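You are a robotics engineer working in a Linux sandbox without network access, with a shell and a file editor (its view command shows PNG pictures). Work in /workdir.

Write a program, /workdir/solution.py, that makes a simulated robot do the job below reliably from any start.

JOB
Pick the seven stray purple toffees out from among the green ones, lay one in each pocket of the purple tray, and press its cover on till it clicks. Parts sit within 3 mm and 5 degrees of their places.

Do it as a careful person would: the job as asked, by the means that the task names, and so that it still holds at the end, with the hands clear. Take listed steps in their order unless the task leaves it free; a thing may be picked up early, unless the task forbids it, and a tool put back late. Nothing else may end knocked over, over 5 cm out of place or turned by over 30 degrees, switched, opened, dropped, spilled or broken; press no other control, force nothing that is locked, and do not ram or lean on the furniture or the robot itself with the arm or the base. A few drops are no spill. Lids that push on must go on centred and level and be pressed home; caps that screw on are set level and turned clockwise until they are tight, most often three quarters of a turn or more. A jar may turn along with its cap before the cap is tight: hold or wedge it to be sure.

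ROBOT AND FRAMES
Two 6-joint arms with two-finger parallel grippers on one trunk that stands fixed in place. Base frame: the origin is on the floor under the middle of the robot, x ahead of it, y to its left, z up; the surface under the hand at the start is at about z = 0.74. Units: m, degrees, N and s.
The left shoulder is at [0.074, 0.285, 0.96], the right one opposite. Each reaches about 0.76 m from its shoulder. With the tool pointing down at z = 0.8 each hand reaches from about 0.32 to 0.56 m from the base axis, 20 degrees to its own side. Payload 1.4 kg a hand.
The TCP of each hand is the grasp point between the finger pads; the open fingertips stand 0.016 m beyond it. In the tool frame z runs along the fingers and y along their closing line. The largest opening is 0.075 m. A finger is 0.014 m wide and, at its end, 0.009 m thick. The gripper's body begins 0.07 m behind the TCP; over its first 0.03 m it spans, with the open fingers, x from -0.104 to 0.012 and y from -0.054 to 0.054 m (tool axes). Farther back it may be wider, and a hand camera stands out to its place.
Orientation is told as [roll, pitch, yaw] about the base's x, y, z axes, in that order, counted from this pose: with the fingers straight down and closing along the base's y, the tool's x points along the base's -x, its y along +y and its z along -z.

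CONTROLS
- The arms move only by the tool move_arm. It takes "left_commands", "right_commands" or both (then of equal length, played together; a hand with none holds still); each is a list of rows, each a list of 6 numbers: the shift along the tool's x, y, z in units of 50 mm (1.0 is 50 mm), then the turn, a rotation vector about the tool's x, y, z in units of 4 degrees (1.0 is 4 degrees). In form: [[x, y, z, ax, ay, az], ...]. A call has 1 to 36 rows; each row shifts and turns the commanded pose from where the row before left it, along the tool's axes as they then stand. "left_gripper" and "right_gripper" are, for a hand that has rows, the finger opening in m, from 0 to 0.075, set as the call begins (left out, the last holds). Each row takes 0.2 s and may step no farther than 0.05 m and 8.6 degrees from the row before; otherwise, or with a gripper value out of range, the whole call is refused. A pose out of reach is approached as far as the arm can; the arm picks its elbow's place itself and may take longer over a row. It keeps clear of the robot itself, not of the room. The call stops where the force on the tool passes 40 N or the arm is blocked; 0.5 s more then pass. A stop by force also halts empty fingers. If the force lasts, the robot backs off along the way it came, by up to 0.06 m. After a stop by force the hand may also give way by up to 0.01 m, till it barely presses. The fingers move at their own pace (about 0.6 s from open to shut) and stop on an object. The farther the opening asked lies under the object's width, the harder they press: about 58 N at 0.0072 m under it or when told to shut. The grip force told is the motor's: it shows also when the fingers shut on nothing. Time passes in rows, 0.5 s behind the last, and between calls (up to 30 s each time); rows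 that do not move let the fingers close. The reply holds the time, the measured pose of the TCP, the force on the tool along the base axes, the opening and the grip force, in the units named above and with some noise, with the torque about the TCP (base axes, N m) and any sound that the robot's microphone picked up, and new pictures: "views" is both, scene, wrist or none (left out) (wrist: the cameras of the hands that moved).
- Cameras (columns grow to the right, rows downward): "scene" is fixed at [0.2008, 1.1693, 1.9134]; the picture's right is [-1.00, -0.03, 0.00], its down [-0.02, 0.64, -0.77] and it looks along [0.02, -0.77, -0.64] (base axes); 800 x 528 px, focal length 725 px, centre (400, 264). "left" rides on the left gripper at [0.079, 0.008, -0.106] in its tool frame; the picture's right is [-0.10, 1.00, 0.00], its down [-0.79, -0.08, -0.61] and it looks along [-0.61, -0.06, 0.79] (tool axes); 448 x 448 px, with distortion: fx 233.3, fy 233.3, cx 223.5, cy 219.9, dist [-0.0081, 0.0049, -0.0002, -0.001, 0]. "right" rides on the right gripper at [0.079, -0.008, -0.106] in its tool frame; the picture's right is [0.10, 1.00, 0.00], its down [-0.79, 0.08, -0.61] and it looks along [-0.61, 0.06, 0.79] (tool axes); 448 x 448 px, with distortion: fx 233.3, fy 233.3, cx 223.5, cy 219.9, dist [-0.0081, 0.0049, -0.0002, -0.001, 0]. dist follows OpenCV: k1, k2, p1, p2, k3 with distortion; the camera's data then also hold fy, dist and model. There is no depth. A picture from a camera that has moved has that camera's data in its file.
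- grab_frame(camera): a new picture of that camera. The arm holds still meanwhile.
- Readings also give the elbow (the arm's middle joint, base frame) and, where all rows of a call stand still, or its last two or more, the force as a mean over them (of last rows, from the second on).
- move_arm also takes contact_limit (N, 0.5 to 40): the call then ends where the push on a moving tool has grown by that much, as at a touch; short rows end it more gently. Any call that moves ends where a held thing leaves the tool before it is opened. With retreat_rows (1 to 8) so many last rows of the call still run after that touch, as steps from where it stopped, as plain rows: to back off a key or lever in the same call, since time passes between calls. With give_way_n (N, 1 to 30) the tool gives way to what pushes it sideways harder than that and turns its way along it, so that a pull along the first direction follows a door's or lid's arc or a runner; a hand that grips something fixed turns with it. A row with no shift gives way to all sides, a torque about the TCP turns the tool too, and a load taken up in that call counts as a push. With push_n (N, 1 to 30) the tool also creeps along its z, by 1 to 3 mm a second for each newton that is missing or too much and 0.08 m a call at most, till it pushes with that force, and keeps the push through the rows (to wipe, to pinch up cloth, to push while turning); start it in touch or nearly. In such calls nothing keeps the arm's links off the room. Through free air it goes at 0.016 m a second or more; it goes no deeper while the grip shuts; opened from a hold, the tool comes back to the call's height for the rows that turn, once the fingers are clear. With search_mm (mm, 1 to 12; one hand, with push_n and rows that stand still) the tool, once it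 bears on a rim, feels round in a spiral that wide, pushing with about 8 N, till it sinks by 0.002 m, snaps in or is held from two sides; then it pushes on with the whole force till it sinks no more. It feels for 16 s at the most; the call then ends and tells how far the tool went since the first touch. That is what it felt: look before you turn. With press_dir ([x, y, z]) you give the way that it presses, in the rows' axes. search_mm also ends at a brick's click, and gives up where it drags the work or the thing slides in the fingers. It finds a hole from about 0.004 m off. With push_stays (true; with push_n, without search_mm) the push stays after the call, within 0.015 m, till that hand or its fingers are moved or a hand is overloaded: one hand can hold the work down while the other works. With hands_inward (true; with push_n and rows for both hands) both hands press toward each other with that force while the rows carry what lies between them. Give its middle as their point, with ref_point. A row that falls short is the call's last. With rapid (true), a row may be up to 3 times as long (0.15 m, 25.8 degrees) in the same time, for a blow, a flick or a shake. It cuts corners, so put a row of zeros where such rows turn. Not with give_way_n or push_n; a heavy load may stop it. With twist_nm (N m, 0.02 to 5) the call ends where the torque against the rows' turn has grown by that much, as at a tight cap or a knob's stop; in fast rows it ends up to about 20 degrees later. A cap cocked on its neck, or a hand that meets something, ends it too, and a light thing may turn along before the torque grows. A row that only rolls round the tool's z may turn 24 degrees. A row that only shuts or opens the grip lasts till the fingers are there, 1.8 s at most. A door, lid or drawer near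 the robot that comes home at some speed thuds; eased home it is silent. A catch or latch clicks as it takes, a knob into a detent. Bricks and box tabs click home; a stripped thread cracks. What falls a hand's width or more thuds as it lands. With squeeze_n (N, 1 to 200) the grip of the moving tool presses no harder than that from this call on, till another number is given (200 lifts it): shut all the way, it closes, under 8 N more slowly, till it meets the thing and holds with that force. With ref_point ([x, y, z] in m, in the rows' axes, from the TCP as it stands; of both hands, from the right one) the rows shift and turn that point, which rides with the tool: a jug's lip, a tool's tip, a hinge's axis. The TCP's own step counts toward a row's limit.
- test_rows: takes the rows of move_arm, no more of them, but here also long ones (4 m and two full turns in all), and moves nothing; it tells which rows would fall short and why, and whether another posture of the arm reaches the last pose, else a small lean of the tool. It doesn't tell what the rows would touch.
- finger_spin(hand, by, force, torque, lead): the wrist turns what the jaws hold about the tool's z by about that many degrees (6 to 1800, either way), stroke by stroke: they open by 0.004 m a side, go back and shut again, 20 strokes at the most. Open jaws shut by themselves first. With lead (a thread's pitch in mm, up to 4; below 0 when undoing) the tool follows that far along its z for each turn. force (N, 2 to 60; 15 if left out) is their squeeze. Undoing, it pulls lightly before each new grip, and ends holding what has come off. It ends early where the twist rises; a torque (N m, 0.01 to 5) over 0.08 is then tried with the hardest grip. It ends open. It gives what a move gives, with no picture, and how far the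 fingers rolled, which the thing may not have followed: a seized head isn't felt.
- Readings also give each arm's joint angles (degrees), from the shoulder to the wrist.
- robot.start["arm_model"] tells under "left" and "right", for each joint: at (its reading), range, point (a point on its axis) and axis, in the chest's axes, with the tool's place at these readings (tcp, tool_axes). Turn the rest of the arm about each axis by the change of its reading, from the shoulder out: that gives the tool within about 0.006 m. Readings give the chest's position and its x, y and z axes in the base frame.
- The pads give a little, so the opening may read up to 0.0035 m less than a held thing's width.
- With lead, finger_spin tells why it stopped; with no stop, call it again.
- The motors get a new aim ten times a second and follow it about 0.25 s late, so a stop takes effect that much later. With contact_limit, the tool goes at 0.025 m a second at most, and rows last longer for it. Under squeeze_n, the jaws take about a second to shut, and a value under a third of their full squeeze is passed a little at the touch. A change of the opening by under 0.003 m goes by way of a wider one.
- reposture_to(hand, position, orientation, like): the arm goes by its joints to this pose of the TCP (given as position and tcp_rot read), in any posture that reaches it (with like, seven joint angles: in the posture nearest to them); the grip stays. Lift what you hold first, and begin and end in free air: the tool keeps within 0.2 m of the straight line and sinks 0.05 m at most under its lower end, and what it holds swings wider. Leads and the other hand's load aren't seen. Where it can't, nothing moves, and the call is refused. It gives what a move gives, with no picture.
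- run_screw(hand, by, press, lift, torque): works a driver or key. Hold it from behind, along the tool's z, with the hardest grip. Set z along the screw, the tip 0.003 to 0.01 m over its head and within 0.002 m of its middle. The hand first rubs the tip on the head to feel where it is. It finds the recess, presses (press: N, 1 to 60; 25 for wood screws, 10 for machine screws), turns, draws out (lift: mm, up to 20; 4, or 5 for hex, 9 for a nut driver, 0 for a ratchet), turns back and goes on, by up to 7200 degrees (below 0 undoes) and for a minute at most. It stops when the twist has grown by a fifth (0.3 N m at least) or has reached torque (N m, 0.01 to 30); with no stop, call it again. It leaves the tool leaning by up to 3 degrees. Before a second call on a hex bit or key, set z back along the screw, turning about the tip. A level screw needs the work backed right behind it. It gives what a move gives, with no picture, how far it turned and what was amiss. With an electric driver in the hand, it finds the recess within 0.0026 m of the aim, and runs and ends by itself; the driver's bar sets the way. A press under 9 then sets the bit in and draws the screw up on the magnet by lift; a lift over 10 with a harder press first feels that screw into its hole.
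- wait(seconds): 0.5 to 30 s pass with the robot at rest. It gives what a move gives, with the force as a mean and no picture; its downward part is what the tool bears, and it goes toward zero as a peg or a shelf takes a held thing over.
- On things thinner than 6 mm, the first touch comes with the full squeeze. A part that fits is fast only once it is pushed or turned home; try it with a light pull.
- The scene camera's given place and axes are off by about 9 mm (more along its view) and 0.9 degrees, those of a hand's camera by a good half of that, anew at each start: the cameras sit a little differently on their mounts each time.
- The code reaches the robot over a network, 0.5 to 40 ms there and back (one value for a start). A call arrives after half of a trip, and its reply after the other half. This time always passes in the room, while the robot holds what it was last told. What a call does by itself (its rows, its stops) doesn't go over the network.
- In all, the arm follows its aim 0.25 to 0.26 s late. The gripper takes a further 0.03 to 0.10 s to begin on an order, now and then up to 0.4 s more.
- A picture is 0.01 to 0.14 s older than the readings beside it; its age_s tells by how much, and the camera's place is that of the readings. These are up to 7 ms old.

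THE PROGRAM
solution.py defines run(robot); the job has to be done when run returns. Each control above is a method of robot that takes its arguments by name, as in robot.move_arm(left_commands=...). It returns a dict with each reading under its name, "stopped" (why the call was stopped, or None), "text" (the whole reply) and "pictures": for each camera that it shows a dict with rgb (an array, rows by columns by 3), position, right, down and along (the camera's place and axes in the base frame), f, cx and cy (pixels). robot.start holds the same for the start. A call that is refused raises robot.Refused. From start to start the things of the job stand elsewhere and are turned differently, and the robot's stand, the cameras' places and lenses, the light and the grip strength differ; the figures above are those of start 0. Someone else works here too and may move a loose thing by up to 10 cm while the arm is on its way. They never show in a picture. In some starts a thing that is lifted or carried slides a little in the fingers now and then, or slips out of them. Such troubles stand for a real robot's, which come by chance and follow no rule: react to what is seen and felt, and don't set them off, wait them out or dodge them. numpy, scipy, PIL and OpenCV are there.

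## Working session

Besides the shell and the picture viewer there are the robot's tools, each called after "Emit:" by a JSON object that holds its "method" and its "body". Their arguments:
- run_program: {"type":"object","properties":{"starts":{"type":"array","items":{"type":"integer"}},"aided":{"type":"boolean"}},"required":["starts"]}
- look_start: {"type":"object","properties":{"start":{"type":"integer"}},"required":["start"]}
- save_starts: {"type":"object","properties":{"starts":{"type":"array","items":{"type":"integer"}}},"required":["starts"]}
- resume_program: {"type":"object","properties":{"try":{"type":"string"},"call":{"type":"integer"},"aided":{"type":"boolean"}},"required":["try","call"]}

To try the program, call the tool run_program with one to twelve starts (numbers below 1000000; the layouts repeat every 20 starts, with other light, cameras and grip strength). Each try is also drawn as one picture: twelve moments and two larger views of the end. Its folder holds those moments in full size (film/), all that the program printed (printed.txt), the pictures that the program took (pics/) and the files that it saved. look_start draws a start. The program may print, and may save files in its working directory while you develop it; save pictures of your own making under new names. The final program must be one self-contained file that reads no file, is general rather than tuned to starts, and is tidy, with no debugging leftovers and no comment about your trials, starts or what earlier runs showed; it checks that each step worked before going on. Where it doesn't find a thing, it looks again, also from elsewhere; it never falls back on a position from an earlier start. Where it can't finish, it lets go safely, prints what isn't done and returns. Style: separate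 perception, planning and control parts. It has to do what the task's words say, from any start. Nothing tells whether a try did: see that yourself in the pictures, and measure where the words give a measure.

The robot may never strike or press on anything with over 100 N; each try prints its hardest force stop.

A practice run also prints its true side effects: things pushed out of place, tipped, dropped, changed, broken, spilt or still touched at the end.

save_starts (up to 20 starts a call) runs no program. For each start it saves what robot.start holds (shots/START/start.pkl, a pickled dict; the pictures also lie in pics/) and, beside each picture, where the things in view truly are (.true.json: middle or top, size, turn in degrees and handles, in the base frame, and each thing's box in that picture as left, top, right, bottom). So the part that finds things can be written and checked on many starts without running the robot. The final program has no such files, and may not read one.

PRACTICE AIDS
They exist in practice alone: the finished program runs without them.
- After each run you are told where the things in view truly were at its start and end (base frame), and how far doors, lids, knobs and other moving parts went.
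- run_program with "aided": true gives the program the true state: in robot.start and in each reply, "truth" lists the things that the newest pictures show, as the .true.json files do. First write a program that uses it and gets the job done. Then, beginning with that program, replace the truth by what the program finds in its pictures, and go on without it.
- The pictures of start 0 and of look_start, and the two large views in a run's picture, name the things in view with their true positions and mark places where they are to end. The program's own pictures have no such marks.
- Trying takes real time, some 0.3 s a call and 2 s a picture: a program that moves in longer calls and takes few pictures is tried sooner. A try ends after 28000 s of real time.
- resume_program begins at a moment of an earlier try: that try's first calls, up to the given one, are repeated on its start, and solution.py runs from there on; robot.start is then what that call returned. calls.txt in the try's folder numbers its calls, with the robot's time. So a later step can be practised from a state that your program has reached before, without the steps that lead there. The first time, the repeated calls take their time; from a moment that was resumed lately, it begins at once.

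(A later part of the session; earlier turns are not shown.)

```bash
cd /workdir && grep -nE 'RELEASED|OFFSET|CENTRE|POCKETS|PINCH|misfit|slipped' runs/035_start127/trace.txt | cut -c1-150 | grep -v OFFSET | head -40; cat runs/035_start127/printed.txt | head -3
```

```text
11:   # POCKETS [0, 1, 2, 3, 4, 5, 6] [] []
89:   # slipped [ 2.5   1.88 -1.25] 0.87
108:   # misfit [-0.64  0.32  7.88] way 180.0 lean 7.02 tips 0.8
111:   # RELEASED 0
183:   # misfit [-0.2  -0.7   6.81] way 180.0 lean 0.13 tips 1.75
186:   # RELEASED 1
254:   # misfit [ 0.09 -0.57  5.84] way 180.0 lean -9.48 tips 1.75
257:   # RELEASED 2
313:   # misfit [ 0.98 -0.17  7.76] way 180.0 lean 7.98 tips 1.58
316:   # RELEASED 3
364:   # slipped [-3.75 -4.88  6.25] 0.87
390:   # misfit [-0.13  0.35  5.94] way 180.0 lean 21.0 tips 2.08
393:   # RELEASED 4
457:   # misfit [-0.67  0.73  3.64] way -0.0 lean -9.72 tips 1.34
460:   # RELEASED 5
522:   # misfit [ 0.32 -0.39  8.19] way 180.0 lean -9.41 tips 3.53
525:   # RELEASED 6
544:   # POCKETS [] [0, 1, 2, 3, 4, 5, 6] [2]
548:   # POCKETS [] [0, 1, 2, 3, 4, 5, 6] [2]
552:   # POCKETS [] [0, 1, 2, 3, 4, 5, 6] [2]
556:   # POCKETS [] [0, 1, 2, 3, 4, 5, 6] [2]
634:   # POCKETS [] [0, 1, 3, 4, 5, 6] [0, 2]
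640:   # POCKETS [] [0, 1, 3, 4, 5, 6] [2]
644:   # POCKETS [] [0, 1, 3, 4, 5, 6] [2]
648:   # POCKETS [] [0, 1, 3, 4, 5, 6] [2]
724:   # POCKETS [] [0, 1, 3, 4, 5, 6] [2]
729:   # POCKETS [] [0, 1, 3, 4, 5, 6] [2]
733:   # POCKETS [] [0, 1, 3, 4, 5, 6] [2]
738:   # POCKETS [] [0, 1, 3, 4, 5, 6] [2]
813:   # POCKETS [] [0, 1, 3, 4, 5, 6] [0, 2]
820:   # POCKETS [] [0, 1, 3, 4, 5, 6] [2]
824:   # POCKETS [] [0, 1, 3, 4, 5, 6] [2]
828:   # POCKETS [] [0, 1, 3, 4, 5, 6] [2]
902:   # POCKETS [] [0, 1, 3, 4, 5, 6] [0, 2]
909:   # POCKETS [] [0, 1, 3, 4, 5, 6] [2]
913:   # POCKETS [] [0, 1, 3, 4, 5, 6] [2]
917:   # POCKETS [] [0, 1, 3, 4, 5, 6] [2]
990:   # POCKETS [] [0, 1, 3, 4, 5, 6] [0, 2]
997:   # POCKETS [] [0, 1, 3, 4, 5, 6] [2]
1001:   # POCKETS [] [0, 1, 3, 4, 5, 6] [2]
Trying again: no more purple toffees are to be seen
Trying again: no more purple toffees are to be seen
Trying again: no more purple toffees are to be seen
```

```bash
cd /workdir; wc -l dev/p1.py dev/p2.py dev/p3.py; ls runs | tail -20
```

```text
   878 dev/p1.py
   549 dev/p2.py
   737 dev/p3.py
  2164 total
034_start108
034_start109
034_start111
034_start112
034_start114
034_start115
034_start117
034_start119
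035_start121
035_start122
035_start125
035_start127
035_start128
035_start130
035_start131
035_start133
035_start134
035_start135
035_start136
035_start137
```

```bash
cd /workdir; cat dev/p3.py
```

```text
# ------------------------------------------------------------------- the job

def within(x, y, z, turn):
    """A test for steer: the tool is no farther off than this along and about its own axes."""
    return lambda off: (np.abs(off[:3, 3]) < (x, y, z)).all() and np.linalg.norm(rotvec(off[:3, :3])) < turn


def check(condition, what):
    if not condition:
        raise Setback(what)


def need(found, what):
    check(found is not None, what)
    return found


class Job:
    """The steps of the job, each checked before the next."""

    LEFT_ENTRY = tool_pose((0.32, 0.15, 0.95), -30 * DEG, 10 * DEG)
    PARKED = {"left": tool_pose((0.28, 0.40, 0.98), 0), "right": tool_pose((0.32, -0.38, 0.95), 0)}
    TRAY_LOOKOUTS = [(0.28, -0.33), (0.3, -0.15), (0.43, -0.33), (0.3, -0.5), (0.43, -0.5)]

    def __init__(self, robot):
        self.left, self.right = Hand(robot, "left"), Hand(robot, "right")
        self.active = self.left
        self.tray = None
        self.match_tray = match_tray
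        self.empty = set()      # the numbers of the pockets that were seen to be empty
        self.seated = {}        # the poses of the toffees in the pockets, in the tray's frame, by their numbers
        self.wrapper = Wrapper()
        self.bins = {}          # the bin's pose as each hand saw it last
        self.tray_drawn, self.bin_drawn = 0.0, False
        self.loose = []         # the other purple toffees; their poses, like the next ones, are in the bin's frame
        self.tried = []         # a toffee's pose for each turn that it has had
        self.failed = []        # the poses of the tool in which grips failed

    # The hands

    def work_with(self, hand):
        """Get the other hand out of the way and this one ready."""
        if hand is not self.active:
            if self.active is self.left and self.left.pose()[2, 3] < 0.93:
                self.left.swing(self.LEFT_ENTRY, look=False)
            self.active.swing(self.PARKED[self.active.side], look=False)
            self.active = hand
            if hand is self.left:
                hand.swing(self.LEFT_ENTRY, look=False)
        if not hand.eye.calibrated:
            self.calibrate(hand)
        return hand

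    def calibrate(self, hand):
        """Find the fingertips against the bare table until two pictures agree."""
        inwards = 1 if hand is self.right else -1
        mounts = []
        for y, yaw, lean in ((0.2, 0, 20), (0.25, 10, 25), (0.15, 20, 20), (0.3, -15, 15), (0.1, 25, 25), (0.2, 35, 30),
                             (0.35, 0, 10), (0.3, -30, 20)):
            hand.swing(tool_pose((0.44, -inwards * y, 0.94), inwards * yaw * DEG, lean * DEG), opening=FULL_OPENING)
            mount = find_fingertips(hand.eye.view, hand.eye.mount, hand.read("width"))
            dbg('mount', None if mount is None else mount[:3, 3] / MM)
            if mount is None:
                continue
            for earlier in mounts:
                if np.linalg.norm(gap(earlier, mount)[:3]) < 1.2 * MM:
                    hand.eye.mount, hand.eye.calibrated = moved(earlier, gap(earlier, mount) / 2), True
                    return
            mounts.append(mount)
        raise Setback(f"the {hand.side} fingertips don't show clearly")

    def check_hold(self, hand):
        """Make sure that the load is still there, and note how it sits in the fingers now."""
        check(hand.holds(), "the load slipped out")
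        load, thing = hand.load, hand.pose() @ inverse(hand.load.tool)
        if load.first_print is None:
            thing = follow_held_cover(hand.eye, thing)
        elif hand.past_plate(hand.pose()) > -5 * MM:
            thing = follow_held_toffee(hand.eye, thing, load.first_print)
        load.tool = inverse(need(thing, "the load has shifted")) @ hand.pose()

    def release(self, hand):
        hand.grip(hand.read("width") + 6.5 * MM, look=False)
        hand.load = None
        hand.rise(LIFT, look=False)

    def set_down(self, hand, tool):
        """Lower the load from above this pose of the tool until it lies, and let go."""
        hand.go(shifted(tool, z=20 * MM), look=False)
        hand.nudge(gap(hand.pose(), shifted(tool, z=-1 * MM)), step=0.008, look=False)
        self.release(hand)

    def recover(self):
        """Put back what is held, and get the hand up out of the way."""
        hand = self.active
        if hand.holds() and hand.load is not None:
            taken_at = hand.as_believed(hand.load.taken_at)
            if apart(hand.pose(), taken_at) > 12 * MM:
                hand.rise(max(taken_at[2, 3] + LIFT - hand.pose()[2, 3], 0), look=False)
                hand.swing(shifted(taken_at, z=COVER_LIFT if hand.load.first_print is None else LIFT), look=False)
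            self.set_down(hand, taken_at)
        elif hand.holds():
            self.release(hand)
        hand.load = None
        if hand.pose()[2, 3] < 0.82:
            hand.rise(0.835 - hand.pose()[2, 3], look=False)

    # Looking

    def look_at(self, hand, target, distance, **options):
        """Take a picture of the target; False if there is no pose for it."""
        tool = viewpoint(self.work_with(hand), np.asarray(target), distance, **options)
        if tool is not None:
            hand.swing(tool, opening=None if hand.load else 4 * MM)
        return tool is not None

    def lookouts(self, near):
        """Spots all over the table, nearest first. They end at the tray, since a wall may stand close to its right."""
        spots = product((0.27, 0.42), self.tray[1, 3] + np.array([0, 0.15, 0.3, 0.45]))
        return sorted(spots, key=lambda spot: np.linalg.norm(spot - near))

    def locate_tray(self):
        spots = self.TRAY_LOOKOUTS if self.tray is None else [self.tray[:2, 3]] + self.lookouts(self.tray[:2, 3])[:3]
        for x, y in spots:
            if self.look_at(self.right, (x, y, TABLE_Z), 0.3, leans=(-15, -5, 5, 15, 25)):
                tray = find_tray(self.right.eye, self.match_tray, (x, y), 0.2)
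                if tray is not None:
                    self.tray = tray
                    return
        raise Setback("the tray is not to be seen")

    def follow_tray(self):
        """Bring the tray's pose up to date by the newest picture, which may be a close one."""
        self.tray = need(follow_tray(self.right.eye, self.match_tray, self.tray, close=True), "the tray has moved")

    def follow_seated(self, number):
        """Bring a seated toffee's pose up to date by the newest picture; False if it doesn't show."""
        toffee = follow_seated_toffee(self.right.eye, self.wrapper, self.tray @ self.seated.get(number, SEATS[number]))
        if toffee is not None:
            self.seated[number] = inverse(self.tray) @ toffee
            dbg('OFFSET', number, self.off_centre(number) / [MM, MM, DEG])
        return toffee is not None

    def judge_pocket(self, number):
        """Note what the newest picture shows in the pocket; False if that is unclear."""
        if is_bare(self.right.eye, self.tray @ SEATS[number]):
            self.empty.add(number)
            self.seated.pop(number, None)
            return True
        self.empty.discard(number)
        return self.follow_seated(number)

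    def is_seated(self, toffee):
        return any(coincide(self.right.eye.seen_at_height(toffee, other[2, 3]), other, 12 * MM, 20 * DEG)
                   for other in (self.tray @ seated for seated in self.seated.values()))

    def inspect_tray(self):
        """Look into every pocket, from elsewhere too if one is unclear. Returns the toffees loose on the tray."""
        if self.tray is None:
            self.locate_tray()
        unclear = list(range(len(SEATS)))
        for attempt, leans in enumerate(((-15, -10, -5, 0, 10), (-20, -15, -5, 5), (-5, 5, 15), (10, 20, 0))):
            target = self.tray @ SEATS[unclear[attempt % len(unclear)]] if len(unclear) < len(SEATS) else self.tray
            check(self.look_at(self.right, target[:3, 3], 0.245, leans=leans, rise=0.4), "the tray is out of reach")
            tray = follow_tray(self.right.eye, self.match_tray, self.tray)
            if tray is None:
                self.locate_tray()
                continue
            self.tray = tray
            unclear = [number for number in unclear if not self.judge_pocket(number)]
            dbg('POCKETS', sorted(self.empty), sorted(self.seated), unclear)
            if not unclear:
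                break
        self.seated = {number: toffee for number, toffee in self.seated.items() if number not in unclear}
        found = find_toffees(self.right.eye, self.wrapper, self.tray[:3, 3], 0.13, TABLE_Z + DECK_H + 4 * MM)
        return [toffee for toffee in found if not self.is_seated(toffee)]

    def pockets(self):
        """The empty pockets as (cost, pose). Those nearest the plate come first, since fewer grips suit them."""
        poses = sorted((self.tray @ SEATS[number] for number in self.empty), key=lambda pocket: pocket[0, 3])
        return [(80 * (pocket[0, 3] - poses[0][0, 3]), pocket) for pocket in poses]

    def note_toffees(self, found):
        for toffee in found:
            toffee = inverse(self.bins[self.right]) @ toffee
            self.loose = [other for other in self.loose if apart(other, toffee) > 25 * MM] + [toffee]

    def locate_bin(self):
        """Search for the bin, beginning where it was last seen or else beside the tray."""
        likely = self.bins.get(self.right, shifted(self.tray, 0.06, 0.32))[:2, 3]
        for x, y in [likely - (0, 0.04)] + self.lookouts(likely):
            if self.look_at(self.right, (x, y, LYING_Z), 0.3, rise=0.25):
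                guess = flat_pose(x, y + 0.04, TABLE_Z, -90 * DEG)
                found = find_bin(self.right.eye, guess, 0.15, 40 * DEG, three_walls_show)
                if found is not None:
                    self.bins[self.right] = found
                    return
        raise Setback("the bin is not to be seen")

    def bin_for(self, hand):
        return self.bins.get(hand, self.bins[self.right])

    def follow_bin(self, hand, reach=50 * MM):
        """Bring the bin's pose up to date by the hand's newest picture; False if too little of it shows."""
        found = find_bin(hand.eye, self.bin_for(hand), reach, 8 * DEG)
        if found is not None:
            self.bins[hand] = found
        return found is not None

    def survey(self, on_tray):
        """Look into the bin, then farther round, until as many loose toffees are known as there are pockets to fill."""
        def look_over(centre, reach):
            self.note_toffees(toffee for toffee in find_toffees(self.right.eye, self.wrapper, centre, reach)
                              if beyond(self.tray, TRAY_HALF, toffee[:3, 3]) > 0)

        self.locate_bin()
        self.loose = []
        self.note_toffees(on_tray)
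        middle = self.bins[self.right][:3, 3]
        in_bin = [transform(self.bins[self.right], (x, y, 0))[:2] for x, y in ((-0.07, 0), (0.08, 0.04), (0.08, -0.05))]
        between = (middle[:2] + self.tray[:2, 3]) / 2
        look_over(middle, 0.25)
        for x, y in in_bin + self.lookouts(between):
            if len(self.loose) + len(self.seated) >= len(SEATS):
                break
            if self.look_at(self.right, (x, y, LYING_Z), 0.28, rise=0.33):
                look_over(np.array([x, y]), 0.22)
        check(self.loose, "no more purple toffees are to be seen")

    def examine(self, hand, toffee):
        """A close look at a loose toffee and the room round it."""
        check(self.look_at(hand, (self.bin_for(hand) @ toffee)[:3, 3], 0.2, rise=0.36), "a toffee is out of reach")
        if beyond(np.eye(4), BIN_HALF, toffee[:3, 3]) < 0.06:
            self.follow_bin(hand)
        toffee = self.bin_for(hand) @ toffee
        found = find_toffees(hand.eye, self.wrapper, toffee[:3, 3], 45 * MM, toffee[2, 3])
        check(found, "a toffee is gone")
        toffee = flattened(min(found, key=lambda other: apart(other, toffee)))
        self.wrapper.learn(hand.eye, toffee)
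        return Surroundings(hand.eye, self.bin_for(hand), self.tray, toffee[:3, 3], 0.11, toffee)

    def failed_near(self, toffee):
        return [tool for tool in self.failed if apart(tool, toffee) < 40 * MM]

    def plan(self, hand, toffee, places, most, **options):
        """Examine the toffee and plan its move, shunning the grips that failed; None if it costs too much."""
        def failures(grip):
            return sum(np.linalg.norm(gap(seen.toffee @ grip.entry, tool)[3:]) < 7 * DEG for tool in failed)

        seen = self.examine(hand, toffee)
        failed = [seen.bin @ tool for tool in self.failed_near(toffee)]
        grips = [grip._replace(cost=grip.cost + 5 * failures(grip))
                 for grip in ranked_grips(seen.toffee, seen, (5 + 2 * len(failed)) * MM)]
        move = plan_move(hand, seen.toffee, grips, places, **options)
        dbg('plan', hand.side, len(grips), most, None if move is None else f"cost {move.cost:.1f} grip {move.grip.cost:.1f} w {move.grip.opening} lean {np.arcsin(-move.grip.tool[2, 0]) / DEG:.0f} tilt {rotvec(move.grip.tool[:3, :3].T @ move.grip.entry[:3, :3])[0] / DEG:.0f} wall {seen.from_walls(finger_points(seen.toffee @ move.grip.entry, move.grip.opening)) / MM:.1f} nb {seen.from_toffees(finger_points(seen.toffee @ move.grip.entry, move.grip.opening)) / MM:.1f}")
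        return None if move is None or move.cost > most + 4 * len(failed) else move

    # Making room under the plate

    def draw_tray(self, draw):
        hand, hook = self.right, inverse(self.tray) @ draw.tool

        def aim(height):
            self.follow_tray()
            return shifted(self.tray @ hook, z=height)

        hand.swing(shifted(draw.tool, z=50 * MM), opening=2 * MM)
        hand.go(aim(15 * MM), step=0.015)
        check(hand.steer(lambda: aim(0), within(4 * MM, 4 * MM, 1.5 * MM, 3 * DEG)),
              "the fingers don't get into a pocket")
        hand.draw(draw.shift, HOOK_SLACK)
        hand.rise(LIFT, look=False)
        self.tray = shifted(self.tray, *draw.shift)

    def draw_tray_out(self):
        """While empty pockets lie so near the plate that the camera can't see into them, draw the tray forward."""
        for _ in range(3):
            before, pockets = self.tray, [pocket for _, pocket in self.pockets()]
            room = pockets[0][0, 3] - PLATE_X if pockets else np.inf
            wanted = max(min(70 * MM - room, LONGEST_TRAY_DRAW - self.tray_drawn), 46 * MM - room)
            needed = room < 57 * MM and wanted > 6 * MM
            draw = needed and plan_tray_draw(self.right, before, pockets, self.locate_cover(), wanted)
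            dbg('tray draw', room / MM, draw and draw.shift / MM)
            if not draw:
                return
            self.draw_tray(draw)
            self.inspect_tray()
            self.tray_drawn += apart(before, self.tray)

    def draw_bin_out(self):
        """If toffees lie so near the plate that no hand can grip them, draw the bin forward."""
< truncated lines 294-437 >
...NING)))

        if not can_grip(hand, self.bin_for(hand) @ toffee):
            return False
        seen = self.look_into_bin(hand)
        places = clear_places(seen, self.right, self.bins[self.right], self.pockets())
        dbg('places', [(round(c), (p[:2, 3] / MM).round().astype(int).tolist(), round(yaw_of(p) / DEG)) for c, p in places])
        places = [(cost + 8 * len(self.failed_near(place)), seen.bin @ place) for cost, place in places]
        move = places and self.plan(hand, toffee, places, 2 * most, has_room=has_room)
        if not move:
            return False
        self.pick(hand, move)
        self.lay_in_bin(hand, inverse(seen.bin) @ move.place)
        self.note_success()
        return True

    def lay_in_bin(self, hand, place):
        """Lay the held toffee on the place, after a look at it past the toffee."""
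        above = shifted(self.bins[hand] @ place @ hand.load.tool, z=LIFT + 4 * MM)
        away = flattened(above @ pose(FINGERS_DOWN))[:2, 0]
        lookouts = [shifted(above, *away * way * MM, up * MM) for way, up in ((55, 5), (40, 25), (25, 50))]
        lookouts = [tool for tool in lookouts if hand.reaches(tool, RELEASE_OPENING) and hand.past_plate(tool) > 0]
        hand.swing(lookouts[0] if lookouts else above)
        self.check_hold(hand)
        check(self.follow_bin(hand, 30 * MM), "the bin has moved")
        place = self.bins[hand] @ place
        if lookouts:
            place = roomiest_place_near(place, Surroundings(hand.eye, self.bins[hand], self.tray, place[:3, 3], 0.07))
            hand.go(shifted(place @ hand.load.tool, z=LIFT), look=False)
        self.set_down(hand, place @ hand.load.tool)
        self.loose.append(inverse(self.bins[hand]) @ place)

    def slide(self, hand, draw):
        """Press the fingertips on a thing and draw it along."""
        hand.go(shifted(draw.tool, z=12 * MM), look=False)
        hand.nudge(gap(hand.pose(), shifted(draw.tool, z=-4.5 * MM)), step=0.005, look=False)
        hand.draw(draw.shift)
        hand.rise(LIFT, look=False)

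    def slide_free(self, hand, toffee, anyhow):
        """Draw the toffee to where it is better to grip, with the fingertips on its back; False if the hand can't."""
        if not presses_on(hand, self.bin_for(hand) @ toffee):
            return False
        seen, hands = self.examine(hand, toffee), (self.right, self.left)
        draw = plan_slide(hand, seen, hands, np.inf if anyhow else grip_cost(seen.toffee, seen, hands))
        dbg('slide', hand.side, draw and draw.shift / MM)
        if draw is None:
            return False
        hand.swing(shifted(draw.tool, z=LIFT), opening=SLIDING_OPENING)
        found = follow_toffee(hand.eye, self.wrapper, seen.toffee)
        check(found is not None or hand.past_plate(hand.pose()) < 0, "a toffee is gone")
        found = seen.toffee if found is None else flattened(found)
        self.slide(hand, draw._replace(tool=found @ inverse(seen.toffee) @ draw.tool))
        self.loose.append(inverse(seen.bin) @ shifted(found, *draw.shift))
        return True

    def turns_had(self, toffee):
        return sum(apart(toffee, other) < 35 * MM for other in self.tried)

    def move_on(self, toffee):
        """Take the toffee one step towards a pocket. One that is hard to grip waits until the easy ones are gone."""
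        def grips(most):
            direct = [partial(self.fill_pocket, toffee, most)]
            by_stages = [partial(self.bring_nearer, hand, toffee, most) for hand in (self.left, self.right)]
            return direct + by_stages if turn % 2 else by_stages + direct

        turn = self.turns_had(toffee)
        self.tried.append(toffee)
        slides = [partial(self.slide_free, hand, toffee, turn % 3 == 0) for hand in (self.right, self.left)]
        if turn > 0:
            steps = slides + grips(60) if turn % 3 == 0 else grips(24) + slides + grips(60)
            check(any(step() for step in steps), "there is no way to grip a toffee")
        elif not self.fill_pocket(toffee, 16):
            self.loose.append(toffee)

    def fill_tray(self):
        """Bring loose toffees to the tray until a look shows one in every pocket."""
        for _ in range(4):
            on_tray = self.inspect_tray()
            if len(self.seated) == len(SEATS):
                return
            if not on_tray:
                self.draw_tray_out()
            self.survey(on_tray)
            self.draw_bin_out()
            for _ in range(20):
                if self.loose and self.empty:
                    self.loose.sort(key=lambda toffee: (self.turns_had(toffee), self.right.arm.distance(
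                        (self.bins[self.right] @ toffee)[:3, 3])))
                    dbg('NEXT', (self.bins[self.right] @ self.loose[0])[:3, 3] / MM, yaw_of(self.bins[self.right] @ self.loose[0]) / DEG, self.turns_had(self.loose[0]))
                    self.move_on(self.loose.pop(0))
        raise Setback("the tray doesn't get full")

    def off_centre(self, number):
        """A seated toffee's shift across and along its pocket, and its turn."""
        off = inverse(SEATS[number]) @ self.seated[number]
        return np.r_[off[:2, 3], wrap(yaw_of(off), np.pi)]

    def askew(self, shift, turn):
        return [number for number in self.seated
                if np.linalg.norm(self.off_centre(number)[:2]) > shift or abs(self.off_centre(number)[2]) > turn]

    def centre_toffee(self, number, pinch):
        """Pinch a seated toffee lightly and shift it to the middle of its pocket."""
        hand = self.right
        seat = max(both_ways(SEATS[number]), key=lambda way: way[:3, 0] @ self.seated[number][:3, 0])

        def toffee():
            self.follow_tray()
            check(self.follow_seated(number), "a toffee is gone")
            return self.tray @ self.seated[number]

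        def astride(height):
            """The fingers on both sides of the toffee, a little towards the pocket's middle to spare its neighbours."""
            there = toffee()
            across = np.clip(-0.4 * (inverse(seat) @ self.seated[number])[0, 3], -1 * MM, 1 * MM)
            return shifted(there @ pose(pos=(across, 0, 0)) @ pinch, z=height)

        def centred(height):
            hold = inverse(toffee()) @ hand.pose()
            hold[2, 3] = pinch[2, 3] + height
            return self.tray @ seat @ hold

        dbg('CENTRE', number, np.arcsin(-pinch[2, 0]) / DEG, pinch[:3, 3] / MM)
        hand.swing(shifted(self.tray @ self.seated[number] @ pinch, z=45 * MM), opening=PINCH_OPENING)
        hand.go(astride(14 * MM), step=0.015)
        hand.steer(partial(astride, 8 * MM), within(3 * MM, 1 * MM, 2 * MM, 2 * DEG), tries=5)
        for height in np.array([0, -1.5, -3]) * MM:
            hand.steer(partial(astride, height), within(3 * MM, 1.5 * MM, 0.8 * MM, 2 * DEG), tries=5)
            hand.grip(25 * MM, rest=6, squeeze_n=3)
            firm = hand.read("width") > FIRM_PINCH
            dbg('PINCH', height / MM, hand.read("width") / MM)
            if firm:
                hand.steer(partial(centred, height), within(0.7 * MM, 0.9 * MM, 3 * MM, 2 * DEG), tries=6)
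            hand.grip(PINCH_OPENING, rest=4)
            if firm:
                break
        toffee()
        hand.rise(LIFT, look=False)

    def centre_toffees(self):
        """Centre the toffees round by round, each time with another pinch and a little less strictly."""
        for turn, shift in enumerate(np.array([1.8, 2, 2.2, 2.4, 2.5, 2.6, 2.6, 2.6]) * MM):
            self.fill_tray()
            askew = self.askew(shift, 3.5 * DEG)
            if not askew:
                return
            for number in askew:
                pinches = plan_pinches(self.right, self.tray @ self.seated[number])[:3]
                if pinches:
                    self.centre_toffee(number, pinches[turn % len(pinches)])
        self.fill_tray()

    # The cover

    def search_cover(self):
        """Look for the cover beyond the tray, then on the tray, then farther round."""
        tray_x, tray_y = self.tray[:2, 3]
        for x, y in ((0.52, tray_y), (tray_x, tray_y), (0.4, tray_y), (0.52, tray_y + 0.17), (0.6, tray_y),
                     (0.35, tray_y + 0.25)):
            if self.look_at(self.right, (x, y, TABLE_Z + HANDLE_H), 0.24, rise=0.33):
                cover = find_cover(self.right.eye, (x, y), 0.2)
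                if cover is not None:
                    return flattened(cover)
        return None

    def locate_cover(self):
        return need(self.search_cover(), "the cover is not to be seen")

    def grip_cover(self, cover, grip):
        hand = self.right

        def above(height):
            """With the fingers down at the handle, too little of the cover may show to follow it."""
            nonlocal cover
            found = follow_cover(hand.eye, cover)
            check(found is not None or height == 0, "the cover has moved")
            cover = cover if found is None else found
            return shifted(flattened(cover) @ grip.tool, z=height)

        hand.swing(shifted(cover @ grip.tool, z=38 * MM), opening=grip.opening)
        check(hand.steer(lambda: above(27 * MM), within(4 * MM, 3 * MM, 5 * MM, 2.5 * DEG)), "the hand won't settle")
        hand.nudge(gap(hand.pose(), flattened(cover) @ grip.tool), step=0.01)
        hand.steer(lambda: above(0), within(2 * MM, 2 * MM, 2 * MM, 1.5 * DEG), tries=4)
        hand.grip(0, rest=6, squeeze_n=45)
        check(hand.holds(), "the grip missed the handle")
        above(0)
        hand.load = Load(inverse(cover) @ hand.pose(), hand.reading())

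    def bring_cover_nearer(self, cover):
        hand = self.right
        move = need(plan_cover_relay(hand, cover, self.tray, self.bins[hand]), "the cover is out of reach")
        dbg('cover relay', gap(cover, move.place) / ([MM] * 3 + [DEG] * 3), move.grip.opening, np.arcsin(-move.grip.tool[2, 0]) / DEG)
        self.grip_cover(cover, move.grip)
        tool = move.place @ inverse(cover) @ hand.pose()
        hand.rise(10 * MM, look=False)
        check(hand.holds(), "the load slipped out")
        self.set_down(hand, tool)

    def take_cover(self):
        """Grip the cover across its handle and lift it, after bringing it nearer if need be."""
        for _ in range(4):
            cover = self.locate_cover()
            grip = min(closing_grips(self.right, cover, self.tray), key=lambda grip: grip.cost, default=None)
            if grip is not None:
                self.grip_cover(cover, grip)
                self.right.rise(COVER_LIFT)
                return self.check_hold(self.right)
            self.bring_cover_nearer(cover)
        raise Setback("the cover is out of reach")

    def push_cover_home(self, place):
        """Push down in small steps until it clicks. While the rim still rests on the deck, shift it over as well."""
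        hand, pushed = self.right, 0.0
        hand.sounds.clear()
        hand.nudge(gap(hand.pose(), shifted(self.tray @ place @ hand.load.tool, z=3 * MM)), step=0.004)
        while not any("snap" in sound or "click" in sound for sound in hand.sounds):
            check(pushed < 37 * MM, "the cover didn't click")
            x, y, _, _, _, turn = gap(hand.pose(), self.aim_at_tray(place, 0))
            dbg('off', self.misfit(place, COVER_RIM).ravel() / MM)
            on_deck = self.misfit(place, COVER_RIM)[:, 2].max() > DECK_H - COVER_HOME_H - 0.5 * MM
            check(pushed < 9 * MM or not on_deck, "the cover has caught on the tray's edge")
            push = (x, y, -2 * MM, 0, 0, turn) if on_deck else (0, 0, -4 * MM, 0, 0, 0)
            hand.nudge(push)
            pushed -= push[2]

    def press_cover_on(self):
        """Line the cover up over the tray, push it home and let go."""
        hand, homes = self.right, [(0, shifted(self.tray, z=COVER_HOME_H))]
        home = need(best_place(hand, hand.load.tool, homes, 30 * MM), "the tray is out of reach")
        place = inverse(self.tray) @ home

        def lined_up(height, tolerance, _):
            off = self.misfit(place, COVER_RIM)
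            return np.abs(off[:, :2]).max() < tolerance and np.abs(off[:, 2] - height).max() < 3 * MM

        hand.swing(shifted(home @ hand.load.tool, z=55 * MM))
        hand.go(self.aim_at_tray(place, 26 * MM))
        for height, tolerance in np.array([(17, 1.2), (12, 1.2), (12, 1.6)]) * MM:
            hand.steer(partial(self.aim_at_tray, place, height), partial(lined_up, height, tolerance), tries=4)
        check(np.abs(self.misfit(place, COVER_RIM)[:, :2]).max() < 4 * MM, "the cover won't line up")
        self.push_cover_home(place)
        hand.nudge((0, 0, -4 * MM, 0, 0, 0), look=False)
        hand.rise(-1 * MM, look=False)
        self.release(hand)

    def sees_cover_on(self):
        """Look at the tray, from elsewhere too if the cover doesn't show on it at once."""
        self.look_at(self.right, self.tray[:3, 3], 0.27, leans=(-10, 0, 10))
        with suppress(Setback):
            self.follow_tray()
        if cover_sits_on(self.right.eye, self.tray):
            return True
        with suppress(Setback):
            self.locate_tray()
        return cover_sits_on(self.right.eye, self.tray)

    def close_tray(self):
        self.match_tray = match_full_tray
        self.take_cover()
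        self.deliver(self.press_cover_on)
        if not self.sees_cover_on():
            cover = self.search_cover()
            check(cover is None or apart(cover, self.tray) < 20 * MM, "the cover has come off")
            print("The cover has clicked, but no picture shows clearly that it still sits on the tray.")

    # The whole job

    def persist(self, step, tries):
        """Do the step, and after a setback begin it anew, so many times while no further pocket gets filled.

        A fit that breaks down on a poor picture counts as a setback too.
        """
        left, most_seated = tries, len(self.seated)
        while left > 0:
            try:
                step()
                return True
            except (Setback, ValueError) as setback:
                print("Trying again:", setback)
                with suppress(Setback):
                    self.recover()
            left = tries if len(self.seated) > most_seated else left - 1
            most_seated = max(most_seated, len(self.seated))
        return False

    def run(self):
        full = (self.persist(self.fill_tray, 10)
                and (self.persist(self.centre_toffees, 3) or self.persist(self.fill_tray, 4)))
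        if not full:
            print("Not done:", len(SEATS) - len(self.seated), "pockets lack a toffee, and the cover is off.")
        elif not self.persist(self.close_tray, 6):
            print("Not done: the cover is not pressed on.")
        elif self.askew(3 * MM, 5 * DEG):
            print("Not done: the cover is on, but", len(self.askew(3 * MM, 5 * DEG)), "toffees may lie off centre.")
        else:
            print("Done.")


def run(robot):
    Job(robot).run()
```

```bash
cd /workdir; sed -n 290,440p dev/p3.py
```

```text
            self.tray_drawn += apart(before, self.tray)

    def draw_bin_out(self):
        """If toffees lie so near the plate that no hand can grip them, draw the bin forward."""
        toffees = [self.bins[self.right] @ toffee for toffee in self.loose
                   if beyond(np.eye(4), BIN_HALF, toffee[:3, 3]) < 0]
        hidden = [toffee[0, 3] for toffee in toffees if toffee[0, 3] < PLATE_X + 65 * MM
                  and not any(can_grip(hand, shifted(toffee, x=-4 * MM)) for hand in (self.right, self.left))]
        if self.bin_drawn or not hidden:
            return
        cover, wanted = self.locate_cover(), min(PLATE_X + 70 * MM - min(hidden), LONGEST_BIN_DRAW)
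        for hand in (self.right, self.left):
            if plan_bin_draw(hand, self.bin_for(hand), cover, wanted) is not None:
                self.look_into_bin(hand)
                draw = need(plan_bin_draw(hand, self.bins[hand], cover, wanted), "the bin has moved")
                dbg('bin draw', hand.side, draw.shift / MM)
                hand.swing(shifted(draw.tool, z=50 * MM), opening=2 * MM, look=False)
                hand.go(shifted(draw.tool, z=10 * MM), step=0.01, look=False)
                hand.nudge(gap(hand.pose(), draw.tool), step=0.005, look=False)
                self.bin_drawn = True
                hand.draw(draw.shift, HOOK_SLACK)
                hand.rise(50 * MM, look=False)
                self.bins = {hand: shifted(seen, *draw.shift) for hand, seen in self.bins.items()}
                return

    def look_into_bin(self, hand):
        """What the hand sees in the whole bin."""
        middle = transform(self.bin_for(hand), (0.02, 0, LYING_Z - TABLE_Z))
        check(self.look_at(hand, middle, 0.27, rise=0.42) and self.follow_bin(hand, 90 * MM), "the bin has moved")
        return Surroundings(hand.eye, self.bins[hand], self.tray, middle, 0.17)

    # Toffees

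    def pick(self, hand, move):
        """Take the toffee and lift it."""
        def aim(tool, height):
            nonlocal toffee
            toffee = flattened(need(follow_toffee(hand.eye, self.wrapper, toffee), "a toffee is gone"))
            return shifted(toffee @ tool, z=height)

        def reach_down(tool):
            if not hand.steer(lambda: aim(tool, 0), within(4 * MM, 2 * slack, 2 * MM, 4 * DEG), tries=3):
                check(gap(toffee @ tool, hand.pose())[2] < 3.5 * MM, "the fingers met something")

        toffee, grip = move.thing, move.grip
        self.failed.append(inverse(self.bin_for(hand)) @ toffee @ grip.entry)
        slack = (grip.opening - 2 * TOFFEE_HALF[0]) / 4
        lined_up = within(3 * MM, min(slack, 1.8 * MM), 3 * MM, 2.5 * DEG)
        hand.swing(shifted(toffee @ grip.entry, z=LIFT), opening=grip.opening)
        hand.go(aim(grip.entry, 25 * MM), step=0.015)
        check(hand.steer(lambda: aim(grip.entry, 19 * MM), lined_up), "the hand won't settle")
        hand.steer(lambda: aim(grip.entry, 9 * MM), lined_up, tries=3)
        reach_down(grip.entry)
        if grip.entry is not grip.tool:
            halfway = moved(grip.entry, gap(grip.entry, grip.tool) / 2)
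            hand.steer(lambda: aim(halfway, 0), lined_up, tries=2)
            hand.grip(34.5 * MM, rest=1, look=False)
            hand.nudge(gap(hand.pose(), toffee @ grip.tool), step=0.004)
            reach_down(grip.tool)
        hand.grip(0, rest=6, squeeze_n=20)
        check(hand.holds() and abs(hand.read("width") - 2 * TOFFEE_HALF[0]) < 3.5 * MM, "the grip missed")
        toffee = need(follow_toffee(hand.eye, self.wrapper, toffee), "the grip missed")
        hand.load = Load(inverse(toffee) @ hand.pose(), hand.reading(), wrapper_print(hand.eye, toffee))
        self.wrapper.learn(hand.eye, toffee)
        dbg('grip', hand.load.tool[:3, 3] / MM, 'planned', grip.tool[:3, 3] / MM)
        hand.rise(LIFT + 4 * MM)
        self.check_hold(hand)
        toffee = measure_held_toffee(hand.eye, hand.pose() @ inverse(hand.load.tool))
        hand.load.tool, hand.load.first_print = inverse(toffee) @ hand.pose(), wrapper_print(hand.eye, toffee)

    def note_success(self):
        """The last grip has got its toffee to where it was to go."""
        spot = self.failed.pop()
        self.tried = [other for other in self.tried if apart(other, spot) > 40 * MM]

    def aim_at_tray(self, place, height):
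        """The right hand's pose that has its load this high above a place on the tray, by the newest picture."""
        self.check_hold(self.right)
        self.follow_tray()
        return shifted(self.tray @ place @ self.right.load.tool, z=height)

    def misfit(self, place, points):
        """How far these points of the right hand's load are from where they belong on the tray."""
        load = self.right.pose() @ inverse(self.right.load.tool)
        return transform(inverse(self.tray @ place) @ load, points) - points

    def deliver(self, step):
        """Do a step that takes the load to the tray; while the load is still held, look for the tray and try again."""
        for _ in range(2):
            try:
                return step()
            except Setback as setback:
                check(self.right.holds(), str(setback))
                print("Trying again:", setback)
                self.right.rise(max(0.835 - self.right.pose()[2, 3], 0), look=False)
                self.locate_tray()
        return step()

    def put_in_pocket(self):
        """Hold the toffee level over a pocket with the fingertips just clear of the deck, and let go."""
        hand, load = self.right, self.right.load
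        pocket = need(best_place(hand, load.tool, self.pockets(), RELEASE_OPENING), "no empty pocket is within reach")
        place = inverse(self.tray) @ pocket
        number = min(self.empty, key=lambda number: apart(SEATS[number], place))

        def aim(extra=0.0):
            tool = self.aim_at_tray(place, 0)
            lowest = finger_points(tool, 2 * TOFFEE_HALF[0])[:, 2].min()
            return shifted(tool, z=max(TABLE_Z + DECK_H + 2 * MM - lowest, 2 * MM) + extra)

        def lined_up(tolerance):
            def test(off):
                misfit = self.misfit(place, np.array([(0, 0, 0), (0, TOFFEE_HALF[1], 0)]))
                turned = np.abs(misfit[1] - misfit[0]).max() / TOFFEE_HALF[1]
                return np.abs(misfit[0, :2]).max() < tolerance and turned < 1.5 * DEG and abs(off[2, 3]) < 2 * tolerance
            return test

        stage = shifted(pocket @ load.tool, z=60 * MM)
        hand.swing(shifted(stage, x=max(25 * MM - hand.past_plate(stage), 0)))
        hand.go(aim(18 * MM), step=0.015)
        hand.steer(lambda: aim(8 * MM), lined_up(2 * MM), tries=3)
        check(hand.steer(aim, lined_up(1 * MM), tries=5) or hand.steer(aim, lined_up(1.6 * MM), tries=5),
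              "the hand won't settle over the pocket")
        dbg('misfit', self.misfit(place, np.zeros(3)) / MM, 'way', yaw_of(place) / DEG, 'lean', np.arcsin(-load.tool[2, 0]) / DEG, 'tips', (finger_points(hand.pose(), 0.031)[:, 2].min() - 0.754) / MM)
        hand.grip(hand.read("width") + 6 * MM)
        hand.load = None
        self.empty.remove(number)
        self.follow_tray()
        dbg('RELEASED', number)
        landed = self.follow_seated(number)
        hand.rise(LIFT, look=False)
        check(landed, "a toffee doesn't show in its pocket")

    def fill_pocket(self, toffee, most):
        """Take the toffee to an empty pocket with the right hand; False if every way costs more than most."""
        hand = self.right
        move = can_grip(hand, self.bins[hand] @ toffee) and self.plan(hand, toffee, self.pockets(), most)
        if move:
            self.pick(hand, move)
            self.deliver(self.put_in_pocket)
            self.note_success()
        return bool(move)

    def bring_nearer(self, hand, toffee, most):
        """Lay the toffee on a clear place where the right hand can grip it well; False if the hand can't."""
        def has_room(tool):
            return (seen.room(finger_points(tool, RELEASE_OPENING)) > -1 * MM
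                    and seen.clears_stand(body_points(tool, RELEASE_OPENING)))

        if not can_grip(hand, self.bin_for(hand) @ toffee):
            return False
```

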